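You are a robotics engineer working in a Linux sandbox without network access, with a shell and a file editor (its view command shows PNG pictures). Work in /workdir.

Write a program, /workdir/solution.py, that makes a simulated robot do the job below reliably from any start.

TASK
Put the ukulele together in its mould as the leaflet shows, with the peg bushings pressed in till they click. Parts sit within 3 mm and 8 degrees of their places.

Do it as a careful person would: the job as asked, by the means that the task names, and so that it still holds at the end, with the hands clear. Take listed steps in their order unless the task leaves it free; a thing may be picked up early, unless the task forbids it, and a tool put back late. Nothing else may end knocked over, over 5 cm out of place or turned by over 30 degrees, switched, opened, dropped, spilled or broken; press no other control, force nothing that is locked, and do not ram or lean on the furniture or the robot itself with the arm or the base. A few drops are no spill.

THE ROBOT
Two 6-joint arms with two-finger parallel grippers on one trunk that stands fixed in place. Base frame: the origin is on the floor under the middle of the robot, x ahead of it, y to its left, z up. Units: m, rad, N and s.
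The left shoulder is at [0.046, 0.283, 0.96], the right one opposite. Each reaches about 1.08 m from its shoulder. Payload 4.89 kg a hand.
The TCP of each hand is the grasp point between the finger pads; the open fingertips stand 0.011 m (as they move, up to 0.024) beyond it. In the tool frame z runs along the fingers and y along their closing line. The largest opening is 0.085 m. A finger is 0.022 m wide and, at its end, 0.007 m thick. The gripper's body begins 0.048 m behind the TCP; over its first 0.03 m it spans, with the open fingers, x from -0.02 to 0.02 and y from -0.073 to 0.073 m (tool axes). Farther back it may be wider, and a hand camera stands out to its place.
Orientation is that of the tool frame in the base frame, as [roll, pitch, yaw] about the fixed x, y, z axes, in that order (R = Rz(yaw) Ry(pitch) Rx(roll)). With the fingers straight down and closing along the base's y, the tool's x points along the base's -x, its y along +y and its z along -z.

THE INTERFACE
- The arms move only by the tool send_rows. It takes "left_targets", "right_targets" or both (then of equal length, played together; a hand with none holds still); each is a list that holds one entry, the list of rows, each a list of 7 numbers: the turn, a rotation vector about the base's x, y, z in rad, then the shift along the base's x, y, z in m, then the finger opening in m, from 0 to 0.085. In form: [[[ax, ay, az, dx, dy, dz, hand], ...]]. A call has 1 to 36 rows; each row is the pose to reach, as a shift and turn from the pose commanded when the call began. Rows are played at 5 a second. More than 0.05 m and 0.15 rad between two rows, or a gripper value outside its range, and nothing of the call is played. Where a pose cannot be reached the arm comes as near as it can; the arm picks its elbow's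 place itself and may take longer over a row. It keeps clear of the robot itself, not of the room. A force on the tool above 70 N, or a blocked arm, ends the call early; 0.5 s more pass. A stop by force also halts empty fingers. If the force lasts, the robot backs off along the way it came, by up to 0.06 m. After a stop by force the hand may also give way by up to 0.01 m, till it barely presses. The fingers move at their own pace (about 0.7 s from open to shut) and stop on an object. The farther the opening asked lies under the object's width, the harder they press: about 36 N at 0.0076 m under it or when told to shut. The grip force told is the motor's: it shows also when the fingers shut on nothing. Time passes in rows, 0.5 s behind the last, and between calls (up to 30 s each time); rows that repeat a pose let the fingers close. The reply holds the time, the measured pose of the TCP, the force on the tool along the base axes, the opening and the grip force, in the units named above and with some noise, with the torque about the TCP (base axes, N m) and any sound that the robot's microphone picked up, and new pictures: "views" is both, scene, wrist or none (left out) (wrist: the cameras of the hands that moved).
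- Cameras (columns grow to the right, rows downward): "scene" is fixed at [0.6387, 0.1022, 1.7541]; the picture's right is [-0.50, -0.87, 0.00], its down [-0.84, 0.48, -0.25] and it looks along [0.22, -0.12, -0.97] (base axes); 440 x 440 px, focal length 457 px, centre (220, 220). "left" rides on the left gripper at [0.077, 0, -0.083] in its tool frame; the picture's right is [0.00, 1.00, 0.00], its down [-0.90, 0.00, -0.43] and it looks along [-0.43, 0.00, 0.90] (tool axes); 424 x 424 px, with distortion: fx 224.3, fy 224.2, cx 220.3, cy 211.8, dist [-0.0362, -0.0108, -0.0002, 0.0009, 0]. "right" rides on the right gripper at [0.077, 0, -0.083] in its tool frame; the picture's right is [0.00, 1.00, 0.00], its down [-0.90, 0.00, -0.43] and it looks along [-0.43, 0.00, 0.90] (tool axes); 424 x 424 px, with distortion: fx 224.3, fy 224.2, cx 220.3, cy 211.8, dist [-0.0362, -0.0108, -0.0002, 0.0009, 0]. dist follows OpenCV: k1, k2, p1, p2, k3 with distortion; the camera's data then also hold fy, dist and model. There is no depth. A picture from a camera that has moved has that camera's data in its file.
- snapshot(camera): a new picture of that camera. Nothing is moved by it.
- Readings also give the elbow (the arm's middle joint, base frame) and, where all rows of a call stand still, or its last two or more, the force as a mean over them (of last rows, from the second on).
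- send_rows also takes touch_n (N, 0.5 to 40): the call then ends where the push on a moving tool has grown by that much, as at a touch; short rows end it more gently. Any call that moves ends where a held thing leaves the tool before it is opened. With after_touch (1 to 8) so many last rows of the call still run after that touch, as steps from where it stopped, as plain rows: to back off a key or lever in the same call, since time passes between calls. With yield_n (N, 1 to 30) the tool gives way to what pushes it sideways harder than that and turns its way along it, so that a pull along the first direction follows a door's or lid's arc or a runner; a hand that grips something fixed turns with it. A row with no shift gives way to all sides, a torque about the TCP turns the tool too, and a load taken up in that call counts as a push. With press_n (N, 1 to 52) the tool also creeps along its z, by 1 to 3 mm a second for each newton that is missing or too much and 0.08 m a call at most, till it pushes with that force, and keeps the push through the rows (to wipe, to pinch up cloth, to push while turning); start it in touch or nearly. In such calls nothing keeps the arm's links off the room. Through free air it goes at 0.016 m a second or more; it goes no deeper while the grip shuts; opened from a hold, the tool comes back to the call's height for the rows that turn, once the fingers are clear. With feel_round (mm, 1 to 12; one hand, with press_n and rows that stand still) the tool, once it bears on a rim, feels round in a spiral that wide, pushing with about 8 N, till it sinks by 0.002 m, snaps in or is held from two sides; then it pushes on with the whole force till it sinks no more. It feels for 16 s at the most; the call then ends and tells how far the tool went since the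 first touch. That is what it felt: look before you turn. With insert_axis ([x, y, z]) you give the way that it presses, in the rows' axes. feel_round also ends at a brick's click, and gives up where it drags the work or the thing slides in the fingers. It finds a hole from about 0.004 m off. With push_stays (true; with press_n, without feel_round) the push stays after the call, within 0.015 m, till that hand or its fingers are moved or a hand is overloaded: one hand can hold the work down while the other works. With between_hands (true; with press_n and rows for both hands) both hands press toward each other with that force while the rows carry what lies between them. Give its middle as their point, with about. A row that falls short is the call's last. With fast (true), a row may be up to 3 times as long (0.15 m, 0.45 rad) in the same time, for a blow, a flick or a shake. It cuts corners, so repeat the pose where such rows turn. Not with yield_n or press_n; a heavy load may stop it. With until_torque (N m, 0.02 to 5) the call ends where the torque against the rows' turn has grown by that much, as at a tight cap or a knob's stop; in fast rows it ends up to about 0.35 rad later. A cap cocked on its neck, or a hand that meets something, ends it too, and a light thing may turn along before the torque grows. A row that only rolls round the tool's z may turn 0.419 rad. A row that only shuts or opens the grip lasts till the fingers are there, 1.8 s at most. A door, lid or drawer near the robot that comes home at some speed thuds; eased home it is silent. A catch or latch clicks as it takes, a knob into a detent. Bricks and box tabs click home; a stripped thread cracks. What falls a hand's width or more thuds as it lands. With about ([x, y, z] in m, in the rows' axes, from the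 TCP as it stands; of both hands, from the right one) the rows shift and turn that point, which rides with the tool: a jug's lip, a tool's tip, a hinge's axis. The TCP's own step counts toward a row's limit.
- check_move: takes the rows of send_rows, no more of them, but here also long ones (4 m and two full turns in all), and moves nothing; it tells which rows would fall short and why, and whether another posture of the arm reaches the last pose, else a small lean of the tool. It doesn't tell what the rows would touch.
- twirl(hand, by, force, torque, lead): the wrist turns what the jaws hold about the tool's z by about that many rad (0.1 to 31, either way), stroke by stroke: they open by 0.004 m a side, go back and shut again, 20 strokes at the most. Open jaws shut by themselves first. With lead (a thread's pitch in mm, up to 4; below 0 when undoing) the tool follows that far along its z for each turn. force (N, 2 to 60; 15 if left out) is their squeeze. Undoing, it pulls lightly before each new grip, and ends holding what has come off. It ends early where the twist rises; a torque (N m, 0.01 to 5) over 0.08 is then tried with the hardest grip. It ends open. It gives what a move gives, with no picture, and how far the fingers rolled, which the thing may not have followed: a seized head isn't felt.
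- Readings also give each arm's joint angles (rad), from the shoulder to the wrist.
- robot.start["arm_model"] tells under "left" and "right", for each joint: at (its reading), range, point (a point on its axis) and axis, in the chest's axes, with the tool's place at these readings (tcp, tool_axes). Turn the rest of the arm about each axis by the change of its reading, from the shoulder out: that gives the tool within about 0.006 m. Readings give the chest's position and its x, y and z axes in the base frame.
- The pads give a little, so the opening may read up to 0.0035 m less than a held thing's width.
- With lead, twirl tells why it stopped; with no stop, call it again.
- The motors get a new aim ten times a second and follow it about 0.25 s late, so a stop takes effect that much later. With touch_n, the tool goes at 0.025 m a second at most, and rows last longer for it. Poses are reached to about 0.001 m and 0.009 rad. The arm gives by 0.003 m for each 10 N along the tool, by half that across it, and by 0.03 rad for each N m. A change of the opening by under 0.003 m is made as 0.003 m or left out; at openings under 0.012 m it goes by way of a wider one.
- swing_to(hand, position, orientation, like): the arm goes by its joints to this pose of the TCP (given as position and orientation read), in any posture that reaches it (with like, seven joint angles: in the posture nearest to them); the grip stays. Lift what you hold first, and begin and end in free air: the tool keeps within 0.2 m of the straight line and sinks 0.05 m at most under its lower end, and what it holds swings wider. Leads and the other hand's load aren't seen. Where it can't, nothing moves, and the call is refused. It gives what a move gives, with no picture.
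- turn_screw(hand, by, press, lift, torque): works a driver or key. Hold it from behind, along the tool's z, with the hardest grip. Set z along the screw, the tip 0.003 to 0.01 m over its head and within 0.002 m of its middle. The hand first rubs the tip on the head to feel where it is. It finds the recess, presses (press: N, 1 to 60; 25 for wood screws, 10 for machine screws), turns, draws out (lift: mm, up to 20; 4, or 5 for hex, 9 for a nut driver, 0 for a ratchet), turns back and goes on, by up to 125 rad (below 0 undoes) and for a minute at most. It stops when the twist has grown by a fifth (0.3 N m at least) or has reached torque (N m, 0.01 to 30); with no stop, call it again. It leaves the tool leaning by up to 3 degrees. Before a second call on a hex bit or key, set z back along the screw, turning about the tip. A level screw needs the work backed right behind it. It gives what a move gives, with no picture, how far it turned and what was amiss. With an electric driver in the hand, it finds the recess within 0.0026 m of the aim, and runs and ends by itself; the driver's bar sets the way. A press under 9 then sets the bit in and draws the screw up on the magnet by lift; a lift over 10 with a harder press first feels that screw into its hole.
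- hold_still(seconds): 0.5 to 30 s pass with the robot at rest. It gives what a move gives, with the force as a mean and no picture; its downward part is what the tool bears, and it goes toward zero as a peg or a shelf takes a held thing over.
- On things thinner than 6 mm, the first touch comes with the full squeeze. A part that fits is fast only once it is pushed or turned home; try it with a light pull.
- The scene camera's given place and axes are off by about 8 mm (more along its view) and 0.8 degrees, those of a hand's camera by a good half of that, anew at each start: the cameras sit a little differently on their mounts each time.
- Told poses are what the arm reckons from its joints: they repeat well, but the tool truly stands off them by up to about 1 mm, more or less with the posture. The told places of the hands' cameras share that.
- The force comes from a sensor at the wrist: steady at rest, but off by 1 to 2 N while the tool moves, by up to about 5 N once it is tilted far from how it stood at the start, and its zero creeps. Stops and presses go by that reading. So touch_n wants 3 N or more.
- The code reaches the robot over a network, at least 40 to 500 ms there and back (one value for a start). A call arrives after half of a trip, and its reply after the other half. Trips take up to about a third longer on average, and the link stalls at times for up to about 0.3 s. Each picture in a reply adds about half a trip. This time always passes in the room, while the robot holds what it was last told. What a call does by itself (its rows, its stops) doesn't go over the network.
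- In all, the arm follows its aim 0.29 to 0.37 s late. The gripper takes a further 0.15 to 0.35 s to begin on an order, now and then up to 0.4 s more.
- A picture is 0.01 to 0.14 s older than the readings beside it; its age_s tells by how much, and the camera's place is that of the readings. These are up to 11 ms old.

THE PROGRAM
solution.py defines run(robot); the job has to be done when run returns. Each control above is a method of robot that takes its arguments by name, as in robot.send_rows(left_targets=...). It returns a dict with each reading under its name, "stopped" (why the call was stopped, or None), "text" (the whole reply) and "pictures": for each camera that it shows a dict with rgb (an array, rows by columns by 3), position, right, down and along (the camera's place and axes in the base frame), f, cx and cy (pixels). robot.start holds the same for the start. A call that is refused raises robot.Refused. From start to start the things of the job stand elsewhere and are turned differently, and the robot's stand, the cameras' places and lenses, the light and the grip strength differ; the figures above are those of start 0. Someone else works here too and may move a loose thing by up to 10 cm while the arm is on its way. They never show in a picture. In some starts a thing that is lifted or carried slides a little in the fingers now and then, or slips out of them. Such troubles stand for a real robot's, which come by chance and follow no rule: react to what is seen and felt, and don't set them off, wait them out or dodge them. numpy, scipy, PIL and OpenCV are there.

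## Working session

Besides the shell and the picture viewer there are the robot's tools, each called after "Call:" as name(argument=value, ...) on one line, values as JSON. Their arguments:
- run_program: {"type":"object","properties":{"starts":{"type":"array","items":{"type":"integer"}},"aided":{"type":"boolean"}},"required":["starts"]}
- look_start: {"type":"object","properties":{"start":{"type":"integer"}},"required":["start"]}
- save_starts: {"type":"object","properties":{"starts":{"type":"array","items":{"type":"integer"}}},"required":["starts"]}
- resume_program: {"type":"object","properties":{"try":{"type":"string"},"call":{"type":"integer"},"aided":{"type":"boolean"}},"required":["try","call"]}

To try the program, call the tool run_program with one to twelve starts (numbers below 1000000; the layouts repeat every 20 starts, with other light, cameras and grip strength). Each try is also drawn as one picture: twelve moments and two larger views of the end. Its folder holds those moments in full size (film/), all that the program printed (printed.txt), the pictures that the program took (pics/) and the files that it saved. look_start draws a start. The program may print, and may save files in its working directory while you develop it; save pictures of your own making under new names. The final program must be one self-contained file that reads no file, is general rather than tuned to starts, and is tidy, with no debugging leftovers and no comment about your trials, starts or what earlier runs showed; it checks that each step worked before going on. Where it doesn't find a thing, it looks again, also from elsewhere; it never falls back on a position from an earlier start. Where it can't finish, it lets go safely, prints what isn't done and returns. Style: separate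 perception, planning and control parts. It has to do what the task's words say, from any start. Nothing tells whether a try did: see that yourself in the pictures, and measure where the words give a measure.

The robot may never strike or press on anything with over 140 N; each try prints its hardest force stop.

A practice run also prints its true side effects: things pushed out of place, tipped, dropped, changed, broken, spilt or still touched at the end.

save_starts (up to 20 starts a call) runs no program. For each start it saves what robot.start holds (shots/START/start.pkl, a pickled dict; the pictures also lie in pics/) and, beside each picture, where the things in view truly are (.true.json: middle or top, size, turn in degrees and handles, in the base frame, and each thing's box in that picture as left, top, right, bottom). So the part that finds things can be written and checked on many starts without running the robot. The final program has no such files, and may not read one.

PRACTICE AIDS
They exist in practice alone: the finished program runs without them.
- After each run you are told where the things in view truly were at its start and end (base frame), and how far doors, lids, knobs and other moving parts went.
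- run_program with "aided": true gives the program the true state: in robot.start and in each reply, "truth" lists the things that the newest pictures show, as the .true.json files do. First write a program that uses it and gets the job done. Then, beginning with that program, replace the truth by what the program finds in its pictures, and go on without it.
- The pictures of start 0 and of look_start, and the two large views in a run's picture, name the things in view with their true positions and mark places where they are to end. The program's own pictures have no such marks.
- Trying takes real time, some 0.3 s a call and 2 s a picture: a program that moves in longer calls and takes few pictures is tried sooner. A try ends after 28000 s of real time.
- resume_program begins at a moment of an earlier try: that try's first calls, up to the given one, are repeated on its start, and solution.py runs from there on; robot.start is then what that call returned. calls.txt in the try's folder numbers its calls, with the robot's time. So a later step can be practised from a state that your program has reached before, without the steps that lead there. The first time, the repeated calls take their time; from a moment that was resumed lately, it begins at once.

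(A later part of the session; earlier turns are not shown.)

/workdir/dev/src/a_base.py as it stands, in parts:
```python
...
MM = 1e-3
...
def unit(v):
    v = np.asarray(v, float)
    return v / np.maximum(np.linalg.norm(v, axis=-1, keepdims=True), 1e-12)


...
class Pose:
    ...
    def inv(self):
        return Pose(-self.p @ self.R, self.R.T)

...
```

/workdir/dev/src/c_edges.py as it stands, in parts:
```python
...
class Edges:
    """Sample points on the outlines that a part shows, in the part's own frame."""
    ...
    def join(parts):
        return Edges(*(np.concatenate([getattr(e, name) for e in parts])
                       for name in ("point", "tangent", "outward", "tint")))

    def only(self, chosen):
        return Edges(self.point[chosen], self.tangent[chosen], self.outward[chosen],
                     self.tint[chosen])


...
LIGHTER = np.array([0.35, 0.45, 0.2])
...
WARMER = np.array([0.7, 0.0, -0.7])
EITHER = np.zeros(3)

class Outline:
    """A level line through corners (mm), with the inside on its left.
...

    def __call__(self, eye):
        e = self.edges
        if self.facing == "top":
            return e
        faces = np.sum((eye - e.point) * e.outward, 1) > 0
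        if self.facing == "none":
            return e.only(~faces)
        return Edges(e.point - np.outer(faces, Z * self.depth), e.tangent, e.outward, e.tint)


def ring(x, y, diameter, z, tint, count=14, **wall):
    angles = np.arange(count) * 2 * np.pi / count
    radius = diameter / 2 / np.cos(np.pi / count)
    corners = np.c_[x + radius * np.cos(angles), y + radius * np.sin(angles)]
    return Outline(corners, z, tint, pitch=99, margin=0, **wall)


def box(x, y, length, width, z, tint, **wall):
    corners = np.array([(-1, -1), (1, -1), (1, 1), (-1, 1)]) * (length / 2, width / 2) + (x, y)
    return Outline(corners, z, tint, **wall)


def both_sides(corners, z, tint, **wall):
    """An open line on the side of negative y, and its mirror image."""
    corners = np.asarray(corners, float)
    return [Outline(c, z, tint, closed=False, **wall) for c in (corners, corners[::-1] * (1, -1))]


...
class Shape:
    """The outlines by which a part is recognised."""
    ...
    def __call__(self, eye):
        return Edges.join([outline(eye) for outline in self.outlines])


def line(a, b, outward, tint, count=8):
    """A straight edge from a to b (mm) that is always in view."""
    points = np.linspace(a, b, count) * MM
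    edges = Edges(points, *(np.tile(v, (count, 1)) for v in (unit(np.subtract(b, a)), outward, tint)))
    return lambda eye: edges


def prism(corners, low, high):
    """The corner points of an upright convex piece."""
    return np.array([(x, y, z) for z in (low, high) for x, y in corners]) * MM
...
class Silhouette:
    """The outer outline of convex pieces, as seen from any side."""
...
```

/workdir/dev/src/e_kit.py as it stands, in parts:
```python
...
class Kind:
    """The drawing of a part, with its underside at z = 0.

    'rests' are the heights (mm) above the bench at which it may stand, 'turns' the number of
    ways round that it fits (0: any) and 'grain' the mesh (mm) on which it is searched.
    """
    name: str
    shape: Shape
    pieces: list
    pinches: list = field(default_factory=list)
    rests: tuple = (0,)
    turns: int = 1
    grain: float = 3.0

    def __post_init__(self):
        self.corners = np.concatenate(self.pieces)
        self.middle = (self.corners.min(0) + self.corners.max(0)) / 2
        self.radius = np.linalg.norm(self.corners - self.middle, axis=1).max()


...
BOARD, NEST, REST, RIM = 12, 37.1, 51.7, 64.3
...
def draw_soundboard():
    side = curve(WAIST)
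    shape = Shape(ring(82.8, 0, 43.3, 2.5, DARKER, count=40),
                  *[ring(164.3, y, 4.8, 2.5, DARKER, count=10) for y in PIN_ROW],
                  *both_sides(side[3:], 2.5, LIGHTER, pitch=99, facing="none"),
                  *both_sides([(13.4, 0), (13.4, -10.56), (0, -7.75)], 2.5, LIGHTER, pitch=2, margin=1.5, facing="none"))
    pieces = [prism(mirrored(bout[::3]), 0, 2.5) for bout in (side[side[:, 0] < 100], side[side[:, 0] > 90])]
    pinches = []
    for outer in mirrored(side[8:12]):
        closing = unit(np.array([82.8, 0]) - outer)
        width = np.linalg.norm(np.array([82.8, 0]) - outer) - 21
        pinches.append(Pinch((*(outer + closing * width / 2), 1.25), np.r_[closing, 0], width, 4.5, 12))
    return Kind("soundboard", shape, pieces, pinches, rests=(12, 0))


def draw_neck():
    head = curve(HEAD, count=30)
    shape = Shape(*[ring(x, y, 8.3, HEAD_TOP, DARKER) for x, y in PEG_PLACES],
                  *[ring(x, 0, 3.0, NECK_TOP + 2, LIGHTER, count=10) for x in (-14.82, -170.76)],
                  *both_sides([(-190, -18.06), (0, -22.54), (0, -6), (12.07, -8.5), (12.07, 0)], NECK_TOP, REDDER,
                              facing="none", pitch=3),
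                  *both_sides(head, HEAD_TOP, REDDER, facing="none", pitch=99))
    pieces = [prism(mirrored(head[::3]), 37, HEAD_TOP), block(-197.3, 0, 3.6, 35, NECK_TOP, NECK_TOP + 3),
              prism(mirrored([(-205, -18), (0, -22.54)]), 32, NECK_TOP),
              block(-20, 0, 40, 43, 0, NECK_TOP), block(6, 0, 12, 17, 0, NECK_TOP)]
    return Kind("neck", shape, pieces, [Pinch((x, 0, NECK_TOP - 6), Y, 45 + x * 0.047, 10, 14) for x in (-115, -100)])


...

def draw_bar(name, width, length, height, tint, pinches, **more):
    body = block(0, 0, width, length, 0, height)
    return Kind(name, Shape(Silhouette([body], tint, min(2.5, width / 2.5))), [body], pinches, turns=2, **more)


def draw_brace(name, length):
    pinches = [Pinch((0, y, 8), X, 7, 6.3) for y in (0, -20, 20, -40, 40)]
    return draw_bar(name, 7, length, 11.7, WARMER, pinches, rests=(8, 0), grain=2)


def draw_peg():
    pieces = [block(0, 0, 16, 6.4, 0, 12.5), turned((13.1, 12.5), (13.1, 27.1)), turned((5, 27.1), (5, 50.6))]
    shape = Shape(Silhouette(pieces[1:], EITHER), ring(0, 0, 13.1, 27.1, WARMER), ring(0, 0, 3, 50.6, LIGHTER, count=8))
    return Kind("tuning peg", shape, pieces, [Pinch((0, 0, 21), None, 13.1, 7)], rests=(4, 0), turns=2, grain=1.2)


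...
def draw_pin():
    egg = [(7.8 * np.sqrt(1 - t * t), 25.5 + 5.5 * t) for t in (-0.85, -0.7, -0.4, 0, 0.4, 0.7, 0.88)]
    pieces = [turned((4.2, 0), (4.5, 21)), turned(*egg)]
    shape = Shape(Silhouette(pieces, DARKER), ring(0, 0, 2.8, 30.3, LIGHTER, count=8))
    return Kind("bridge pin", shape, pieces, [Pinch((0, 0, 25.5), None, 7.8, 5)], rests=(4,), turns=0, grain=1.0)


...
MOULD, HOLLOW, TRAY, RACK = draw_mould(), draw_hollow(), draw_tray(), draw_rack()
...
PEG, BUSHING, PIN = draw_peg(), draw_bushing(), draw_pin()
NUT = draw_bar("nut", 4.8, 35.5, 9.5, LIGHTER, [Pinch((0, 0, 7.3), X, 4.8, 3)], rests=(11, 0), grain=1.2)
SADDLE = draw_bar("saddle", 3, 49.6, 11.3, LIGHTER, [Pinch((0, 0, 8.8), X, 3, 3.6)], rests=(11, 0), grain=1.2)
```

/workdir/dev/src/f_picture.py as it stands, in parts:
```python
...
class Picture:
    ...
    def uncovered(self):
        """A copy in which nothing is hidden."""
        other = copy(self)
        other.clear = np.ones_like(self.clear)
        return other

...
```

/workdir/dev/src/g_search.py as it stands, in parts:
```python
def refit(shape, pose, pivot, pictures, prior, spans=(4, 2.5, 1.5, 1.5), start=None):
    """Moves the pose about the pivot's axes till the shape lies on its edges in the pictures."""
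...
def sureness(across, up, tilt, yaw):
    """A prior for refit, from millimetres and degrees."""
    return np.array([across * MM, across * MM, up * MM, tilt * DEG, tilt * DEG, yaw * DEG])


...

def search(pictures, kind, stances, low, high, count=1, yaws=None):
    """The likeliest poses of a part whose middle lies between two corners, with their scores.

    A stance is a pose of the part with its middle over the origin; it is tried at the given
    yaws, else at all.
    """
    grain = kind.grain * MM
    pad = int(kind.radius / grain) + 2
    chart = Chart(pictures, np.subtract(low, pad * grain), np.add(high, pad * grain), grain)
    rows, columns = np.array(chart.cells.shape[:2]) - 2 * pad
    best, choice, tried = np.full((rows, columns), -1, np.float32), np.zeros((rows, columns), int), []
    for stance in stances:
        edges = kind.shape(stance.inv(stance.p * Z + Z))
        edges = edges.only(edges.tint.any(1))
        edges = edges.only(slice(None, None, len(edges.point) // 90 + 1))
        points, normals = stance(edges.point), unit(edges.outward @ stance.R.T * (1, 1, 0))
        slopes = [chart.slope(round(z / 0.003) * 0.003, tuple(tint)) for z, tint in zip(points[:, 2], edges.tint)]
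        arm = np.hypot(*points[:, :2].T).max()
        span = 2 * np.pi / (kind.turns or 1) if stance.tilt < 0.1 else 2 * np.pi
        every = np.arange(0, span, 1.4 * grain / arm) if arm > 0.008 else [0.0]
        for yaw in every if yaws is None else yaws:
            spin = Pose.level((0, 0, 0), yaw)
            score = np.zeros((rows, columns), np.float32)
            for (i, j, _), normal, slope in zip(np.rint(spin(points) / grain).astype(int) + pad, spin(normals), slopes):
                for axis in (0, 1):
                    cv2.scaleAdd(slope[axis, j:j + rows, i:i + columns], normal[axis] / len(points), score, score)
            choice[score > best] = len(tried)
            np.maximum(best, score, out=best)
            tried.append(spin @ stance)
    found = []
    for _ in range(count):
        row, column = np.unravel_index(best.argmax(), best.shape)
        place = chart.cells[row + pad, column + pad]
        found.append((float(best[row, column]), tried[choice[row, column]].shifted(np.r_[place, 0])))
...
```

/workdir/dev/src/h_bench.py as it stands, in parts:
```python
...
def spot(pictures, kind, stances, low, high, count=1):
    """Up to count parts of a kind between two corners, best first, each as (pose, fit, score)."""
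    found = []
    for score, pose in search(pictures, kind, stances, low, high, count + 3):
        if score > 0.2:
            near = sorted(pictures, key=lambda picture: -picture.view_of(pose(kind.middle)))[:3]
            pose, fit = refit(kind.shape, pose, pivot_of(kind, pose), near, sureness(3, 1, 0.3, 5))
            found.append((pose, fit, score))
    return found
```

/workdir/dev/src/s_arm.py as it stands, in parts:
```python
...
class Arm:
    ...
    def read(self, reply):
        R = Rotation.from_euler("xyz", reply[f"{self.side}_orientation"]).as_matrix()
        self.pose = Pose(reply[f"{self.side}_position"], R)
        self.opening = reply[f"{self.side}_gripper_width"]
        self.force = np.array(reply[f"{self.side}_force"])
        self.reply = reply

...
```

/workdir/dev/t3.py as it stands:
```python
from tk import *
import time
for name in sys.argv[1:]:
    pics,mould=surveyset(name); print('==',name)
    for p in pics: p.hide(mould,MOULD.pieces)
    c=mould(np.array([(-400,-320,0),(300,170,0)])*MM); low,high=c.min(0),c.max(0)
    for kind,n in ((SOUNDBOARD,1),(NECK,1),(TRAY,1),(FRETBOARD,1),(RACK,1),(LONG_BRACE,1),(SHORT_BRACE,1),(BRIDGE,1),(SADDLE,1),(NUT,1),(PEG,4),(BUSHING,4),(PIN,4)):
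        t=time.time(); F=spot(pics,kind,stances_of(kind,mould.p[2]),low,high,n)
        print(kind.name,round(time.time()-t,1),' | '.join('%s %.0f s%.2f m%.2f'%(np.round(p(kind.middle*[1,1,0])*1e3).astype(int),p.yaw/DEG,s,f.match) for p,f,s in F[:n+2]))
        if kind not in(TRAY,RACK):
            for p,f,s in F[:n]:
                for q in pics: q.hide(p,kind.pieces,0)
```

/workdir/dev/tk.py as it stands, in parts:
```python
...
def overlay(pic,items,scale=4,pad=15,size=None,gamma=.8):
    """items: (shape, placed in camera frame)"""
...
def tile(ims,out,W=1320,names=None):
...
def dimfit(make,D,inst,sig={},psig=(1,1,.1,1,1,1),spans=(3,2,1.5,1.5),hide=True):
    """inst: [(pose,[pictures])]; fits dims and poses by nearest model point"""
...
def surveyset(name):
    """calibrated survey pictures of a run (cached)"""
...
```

```bash
cd /workdir/dev; python - <<'E'
s=open('src/g_search.py').read()
s=s.replace('''        edges = edges.only(edges.tint.any(1))
        edges = edges.only(slice(None, None, len(edges.point) // 90 + 1))
''','''        edges, shares = balanced(edges.only(edges.tint.any(1)))
''')
s=s.replace("points, normals = stance(edges.point), unit(edges.outward @ stance.R.T * (1, 1, 0))","points, normals = stance(edges.point), unit(edges.outward @ stance.R.T * (1, 1, 0)) * shares[:, None]")
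s=s.replace("normal[axis] / len(points), score","normal[axis], score")
s=s.replace('''def search(''','''def balanced(edges):
    """A choice of the edges, with shares such that a part's ends count as much as its sides."""
    main = np.linalg.eigh(edges.outward.T @ edges.outward)[1][:, 2]
    is_side = np.abs(edges.outward @ main) > 0.7
    groups = [np.flatnonzero(member) for member in (is_side, ~is_side)]
    groups = [group[::len(group) // 40 + 1] for group in groups]
    return edges.only(np.concatenate(groups)), np.concatenate([np.full(len(group), 0.5 / len(group)) for group in groups])


def search(''')
open('src/g_search.py','w').write(s)
s=open('src/c_edges.py').read()
s=s.replace("EITHER = np.zeros(3)","PALER = 0.6 * (LIGHTER + WARMER)\nEITHER = np.zeros(3)")
s=s.replace('''        return Edges.join([outline(eye) for outline in self.outlines])
''','''        return Edges.join([outline(eye) for outline in self.outlines])

    def above(self, level):
        """What shows of a part that is sunk in up to this level (mm)."""
        return Shape(*[outline.above(level * MM) if isinstance(outline, Silhouette) else outline
                       for outline in self.outlines])

    def on_any_ground(self, eye):
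        """The same edges, whichever side of them is the lighter."""
        edges = self(eye)
        return Edges(edges.point, edges.tangent, edges.outward, 0 * edges.tint)
''')
s=s.replace('''    def __call__(self, eye):
        ahead = unit(np.concatenate''','''    def above(self, level):
        pieces = [np.maximum(piece, (-1, -1, level)) for piece in self.pieces if piece[:, 2].max() > level]
        return Silhouette(pieces, self.tint, self.pitch / MM)

    def __call__(self, eye):
        ahead = unit(np.concatenate''')
open('src/c_edges.py','w').write(s)
s=open('src/e_kit.py').read()
s=s.replace("11.7, WARMER,","11.7, PALER,").replace("9.5, LIGHTER, [","9.5, PALER, [").replace("11.3, LIGHTER, [","11.3, PALER, [")
s=s.replace('''def draw_bar(name, width, length, height, tint, pinches, **more):''','''def draw_bar(name, width, length, height, pinches, **more):''').replace("Silhouette([body], tint, min","Silhouette([body], PALER, min").replace(", PALER, pinches",", pinches").replace(", PALER, [Pinch",", [Pinch")
s=s.replace('''    'rests' are the heights (mm) above the bench at which it may stand, 'turns' the number of
    ways round that it fits (0: any) and 'grain' the mesh (mm) on which it is searched.''','''    'rests' are the heights (mm) above the bench at which it may stand, 'pocket' is how deep it
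    stands in the tray, 'turns' the number of ways round that it fits (0: any) and 'grain' the
    mesh (mm) on which it is searched.''').replace("    turns: int = 1\n","    pocket: float = 0.0\n    turns: int = 1\n")
s=s.replace("rests=(11, 0), grain","rests=(11, 0), pocket=3, grain").replace("rests=(4,), turns","rests=(4,), pocket=10, turns").replace("rests=(4, 0), turns","rests=(4, 0), pocket=10, turns")
open('src/e_kit.py','w').write(s)
s=open('src/h_bench.py').read()
s=s.replace("refit(kind.shape, pose,","refit(kind.shape.above(kind.pocket), pose,").replace("sureness(3, 1, 0.3, 5)","sureness(3, 1, 3 if 'brace' in kind.name else 0.3, 5), (8,5,3,2,1.5) if 'brace' in kind.name else (3,2,1.5)")
open('src/h_bench.py','w').write(s)
E
cat >> t3.py <<'E'
        p=F[0][0]; q=sorted(pics,key=lambda q:-(q.camera.p-p.p)[2]/np.linalg.norm(q.camera.p-p.p))
        if name==sys.argv[-1]:
            q=q[0].uncovered(); ims.append(overlay(q,[(kind.shape.above(kind.pocket),q.camera.inv@p)],size=330,pad=6))
tile(ims,'a')
E
sed -i 's/^import time/import time; ims=[]/' t3.py; python t3.py 011_start31 011_start39 011_start37 011_start34 | grep -v -E "^(sound|neck|tray|fret|rack)"
```

```text
011_start31 left [ 2.66 -1.09  3.88 -1.66  9.63  4.2 ] 0.9862595419847329
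011_start31 right [-0.57  5.51 -1.77 -0.32  4.27  5.4 ] 0.993660855784469
== 011_start31
long brace 0.6 [1082  135  738] -1 s0.84 m0.78 | [1026  163  746] 174 s0.56 m0.63 | [1103  156  741] 88 s0.50 m0.25
short brace 0.4 [1024  145  745] 174 s0.71 m0.79 | [1077  152  747] -2 s0.53 m0.97 | [ 781 -236  750] 180 s0.52 m0.27
bridge 1.3 [680  44 739] 21 s0.47 m0.64 | [676  54 739] 21 s0.28 m0.47 | [686  28 739] 21 s0.28 m0.40
saddle 0.8 [ 778 -199  751] 0 s0.78 m0.73 | [ 719 -302  751] 89 s0.52 m0.49 | [ 817 -211  753] 180 s0.51 m0.16
nut 0.7 [ 778 -115  751] -0 s0.82 m0.81 | [ 702 -304  751] 82 s0.60 m0.32 | [ 777 -192  751] 0 s0.56 m0.00
tuning peg 0.9 [813  55 744] 1 s0.67 m0.73 | [813  13 744] -1 s0.66 m0.66 | [813 -28 744] -0 s0.65 m0.67 | [813 -71 744] -1 s0.64 m0.69 | [ 813 -230  736] -0 s0.61 m0.45 | [ 807 -165  736] 1 s0.56 m0.50
peg bushing 0.4 [ 803 -119  754] 1 s0.86 m0.95 | [ 808 -165  754] -1 s0.85 m0.93 | [ 813 -231  754] 0 s0.80 m0.93 | [ 935 -277  754] 0 s0.77 m0.22 | [ 813 -195  754] 0 s0.76 m0.96 | [1068   86  754] -0 s0.73 m0.29
bridge pin 0.3 [778  -8 744] -0 s0.81 m0.85 | [ 997 -280  744] 0 s0.80 m0.32 | [778  26 745] -0 s0.80 m0.82 | [777  60 744] -0 s0.80 m0.89 | [778 -41 744] 0 s0.78 m0.86 | [ 805 -118  744] 0 s0.61 m0.00
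011_start39 left [ 1.58  2.48  7.    4.38  3.52 -3.52] 0.9854368932038835
011_start39 right [-1.07 -1.62 -0.85  1.37  7.15 -1.77] 0.9968652037617555
== 011_start39
long brace 0.5 [1074  103  745] 171 s0.78 m0.92 | [1025  191  744] 174 s0.58 m0.65 | [1021  155  747] 174 s0.56 m0.70
short brace 0.4 [1023  173  746] 174 s0.81 m0.86 | [1079  154  742] 90 s0.52 m0.43 | [ 779 -160  749] 0 s0.51 m0.29
bridge 1.3 [687  60 741] 22 s0.49 m0.68 | [683  69 741] 22 s0.29 m0.49 | [693  45 741] 22 s0.27 m0.40
saddle 0.8 [ 777 -199  752] 180 s0.77 m0.79 | [ 718 -301  751] 89 s0.54 m0.43 | [ 805 -177  752] 13 s0.49 m0.24
nut 0.7 [ 778 -114  751] -0 s0.79 m0.79 | [ 702 -301  751] 91 s0.65 m0.49 | [ 777 -191  751] 0 s0.56 m0.00
tuning peg 0.9 [813  13 745] 0 s0.67 m0.68 | [813  55 745] 0 s0.66 m0.68 | [813 -29 744] -1 s0.62 m0.71 | [813 -71 745] -0 s0.62 m0.76 | [ 813 -223  737] 0 s0.57 m0.41 | [ 811 -192  741] -1 s0.55 m0.30
peg bushing 0.5 [ 804 -161  755] -1 s0.88 m0.90 | [ 802 -118  755] 0 s0.86 m0.91 | [ 814 -224  755] -0 s0.84 m0.93 | [ 813 -195  755] 0 s0.79 m0.92 | [ 936 -277  754] -0 s0.75 m0.28 | [1056 -276  754] 0 s0.72 m0.19
bridge pin 0.3 [ 997 -280  744] 0 s0.78 m0.28 | [777  60 745] -1 s0.75 m0.82 | [777  27 745] 0 s0.72 m0.75 | [778 -42 745] -0 s0.71 m0.85 | [777  -7 745] 0 s0.71 m0.81 | [ 691 -296  744] -0 s0.62 m0.28
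011_start37 left [ 0.54  1.    8.05 -8.88 -1.98 -6.46] 0.9857369255150554
011_start37 right [-2.14  1.34 -9.3   4.23 -7.34  4.79] 0.993920972644377
== 011_start37
long brace 0.5 [1060   94  749] 175 s0.81 m0.95 | [1000   67  741] -0 s0.52 m0.91 | [1000  104  741] 180 s0.51 m0.66
short brace 0.4 [1000   85  741] 180 s0.77 m0.91 | [ 779 -159  749] 0 s0.51 m0.23 | [1098  112  740] 102 s0.47 m0.09
bridge 1.2 [692  47 740] -16 s0.44 m0.66 | [695  55 741] -16 s0.31 m0.45 | [693  38 753] -16 s0.29 m0.29
saddle 0.7 [ 777 -201  751] 0 s0.81 m0.69 | [ 718 -302  751] 89 s0.53 m0.61 | [ 695 -302  751] 90 s0.49 m0.35
nut 0.7 [ 777 -116  751] 0 s0.81 m0.74 | [ 701 -302  751] 89 s0.61 m0.52 | [ 777 -192  751] 0 s0.56 m0.00
tuning peg 0.8 [813  12 745] -0 s0.68 m0.75 | [813  54 745] 1 s0.67 m0.71 | [813 -72 744] 0 s0.67 m0.71 | [813 -30 745] 0 s0.64 m0.71 | [ 812 -230  739] -0 s0.59 m0.35 | [ 809 -201  737] 0 s0.58 m0.49
peg bushing 0.4 [ 822 -158  754] -0 s0.89 m0.97 | [ 809 -201  754] -1 s0.89 m0.95 | [ 813 -104  754] -0 s0.88 m0.99 | [ 813 -232  754] -1 s0.86 m0.99 | [ 936 -277  754] -0 s0.74 m0.14 | [1059 -278  754] -0 s0.72 m0.17
bridge pin 0.3 [777 -43 744] -0 s0.81 m0.91 | [777  -9 744] -0 s0.81 m0.90 | [777  59 745] 0 s0.80 m0.89 | [777  25 745] -0 s0.79 m0.88 | [ 996 -282  744] 0 s0.78 m0.26 | [ 816 -104  744] 0 s0.73 m0.00
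== 011_start34
long brace 0.5 [1071  140  748] 176 s0.77 m0.90 | [1009   97  737] 1 s0.55 m0.63 | [1006  135  739] 2 s0.53 m0.61
short brace 0.4 [1007  116  739] 2 s0.79 m0.77 | [ 778 -160  750] 0 s0.53 m0.23 | [778 -71 749] 178 s0.48 m0.12
bridge 1.2 [683  65 741] 27 s0.53 m0.67 | [691  49 740] 27 s0.32 m0.39 | [676  77 740] 27 s0.28 m0.48
saddle 0.8 [ 776 -200  751] 180 s0.79 m0.75 | [ 709 -301  751] 89 s0.53 m0.46 | [ 816 -214  752] 179 s0.50 m0.14
nut 0.7 [ 777 -115  751] -0 s0.83 m0.80 | [ 700 -305  751] 96 s0.66 m0.40 | [1037   73  742] 90 s0.53 m0.49
tuning peg 0.9 [812  13 744] 0 s0.71 m0.74 | [812  55 744] -0 s0.69 m0.74 | [812 -29 744] -1 s0.67 m0.69 | [812 -71 744] -0 s0.65 m0.74 | [ 812 -195  736] 0 s0.59 m0.47 | [ 810 -228  740] -0 s0.57 m0.27
peg bushing 0.4 [ 808 -118  754] -0 s0.85 m0.93 | [ 820 -156  754] -0 s0.82 m0.95 | [ 812 -195  754] -1 s0.78 m0.97 | [ 934 -278  754] 0 s0.75 m0.14 | [ 812 -231  754] 0 s0.72 m0.93 | [1057 -278  754] -0 s0.70 m0.12
bridge pin 0.3 [776  60 744] 0 s0.80 m0.86 | [776  26 744] -0 s0.79 m0.83 | [ 995 -280  744] -0 s0.76 m0.25 | [776  -8 745] 0 s0.75 m0.85 | [777 -42 745] 0 s0.73 m0.89 | [ 720 -296  744] -0 s0.65 m0.19
```

View /workdir/v/a.png

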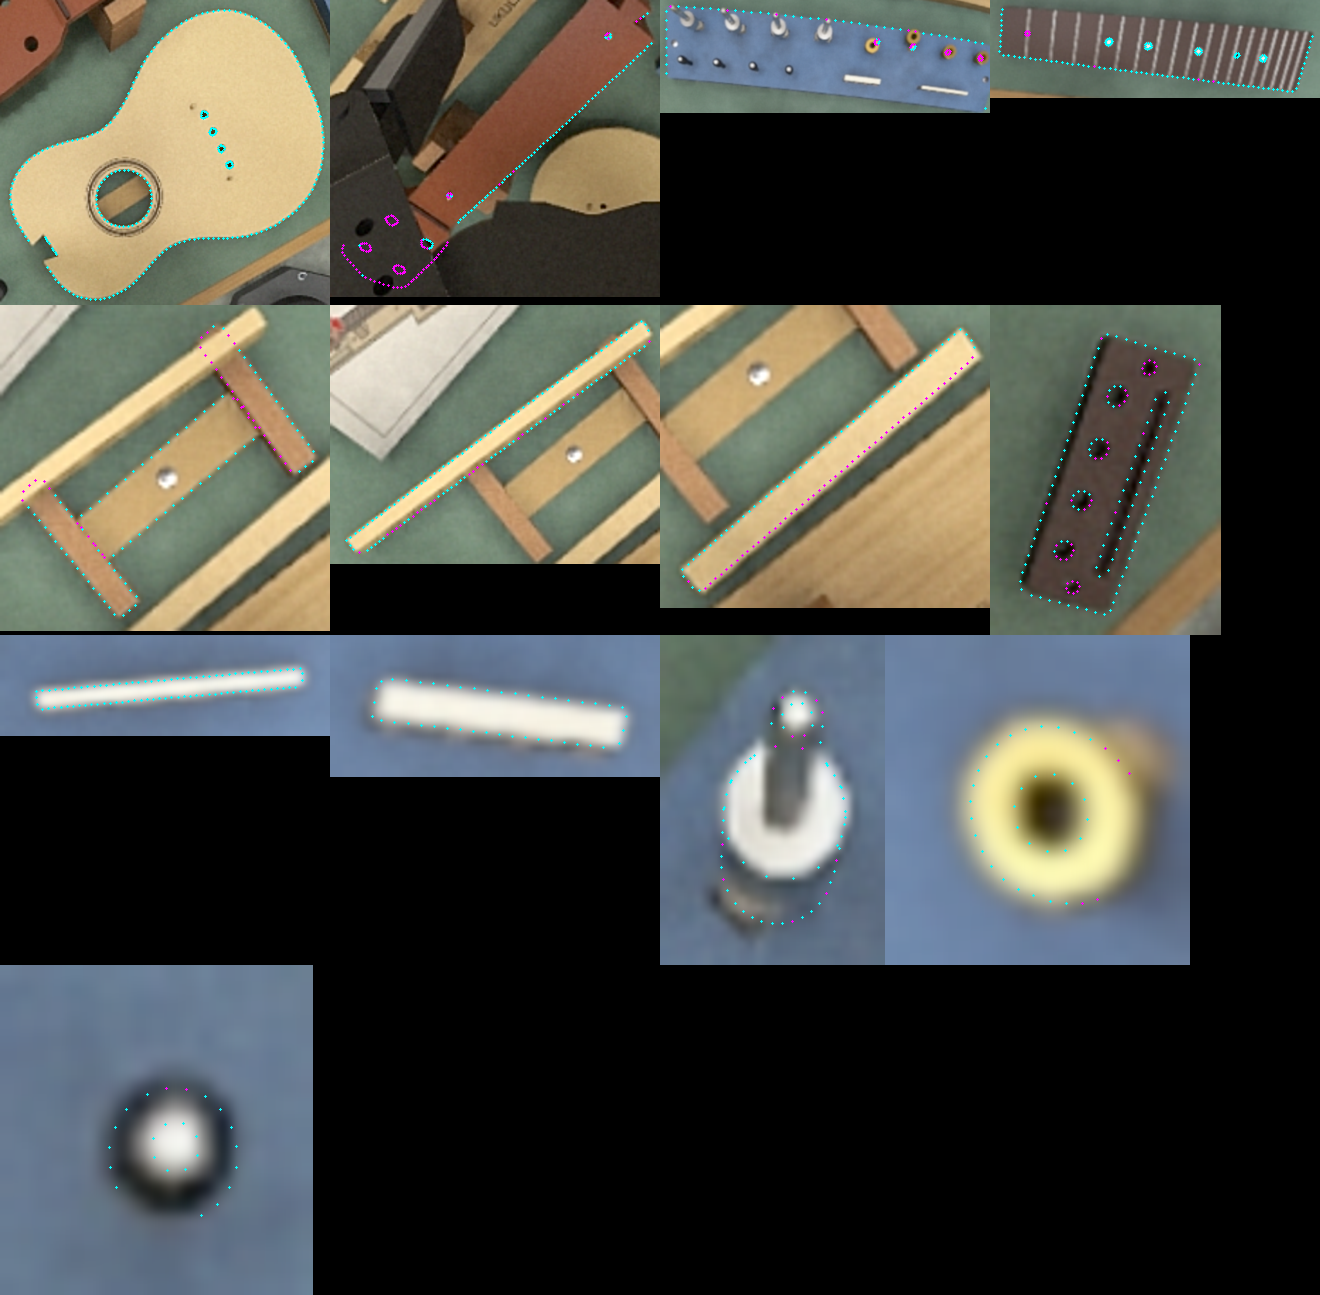

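```bash
cd /workdir/dev; cat > z4.py <<'E'
from tk import *
inst=[]
for n in ('011_start22','011_start34','011_start37','011_start39'):
    pics,mould=surveyset(n); inst.append((mould,pics[1:4]+pics[6:8]))
def board(g):
    L=[Outline([(-190,-g.a0),(-25,-g.a1)],12,PALER,closed=False,facing='none',pitch=5),Outline([(-25,g.b1),(-190,g.b0)],12,PALER,closed=False,facing='none',pitch=5),
      *both_sides([(g.u0,-40),(g.u1,-80)],12,PALER,facing='none',pitch=4),*both_sides([(-8,-g.w0),(60,-g.w1)],12,PALER,facing='none',pitch=4),*both_sides([(135,-g.w2),(250,-g.w3)],12,PALER,facing='none',pitch=5),
      ring(g.s0,0,g.sd,g.sz,LIGHTER,count=8),ring(g.s1,0,g.sd,g.sz,LIGHTER,count=8),box(g.ru,0,g.rl,g.rw,REST,EITHER,pitch=3),*MOULD.shape.outlines]
    return Shape(*L)
S,po=dimfit(board,dict(a0=35.3,a1=35.5,b0=35.3,b1=35.5,u0=-20.3,u1=-13.6,w0=84,w1=85,w2=94,w3=94,s0=-188,s1=-58,sd=6,sz=13,ru=-159,rl=24,rw=32),inst,psig=(1,1,1,1,1,1))
tile([overlay(p,[(S,p.camera.inv@po[0])],size=660) for p in inst[0][1][:4]],'a')
E
python z4.py
```

```text
a0=35.06(0.05) a1=35.24(0.04) b0=35.29(0.05) b1=35.25(0.05) u0=-20.48(0.08) u1=-13.98(0.08) w0=84.23(0.04) w1=84.20(0.05) w2=94.15(0.06) w3=94.17(0.08) s0=-189.00(0.10) s1=-59.15(0.08) sd=4.76(0.09) sz=9.59(0.13) ru=-158.99(0.04) rl=23.97(0.08) rw=31.80(0.10) match 0.9
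```

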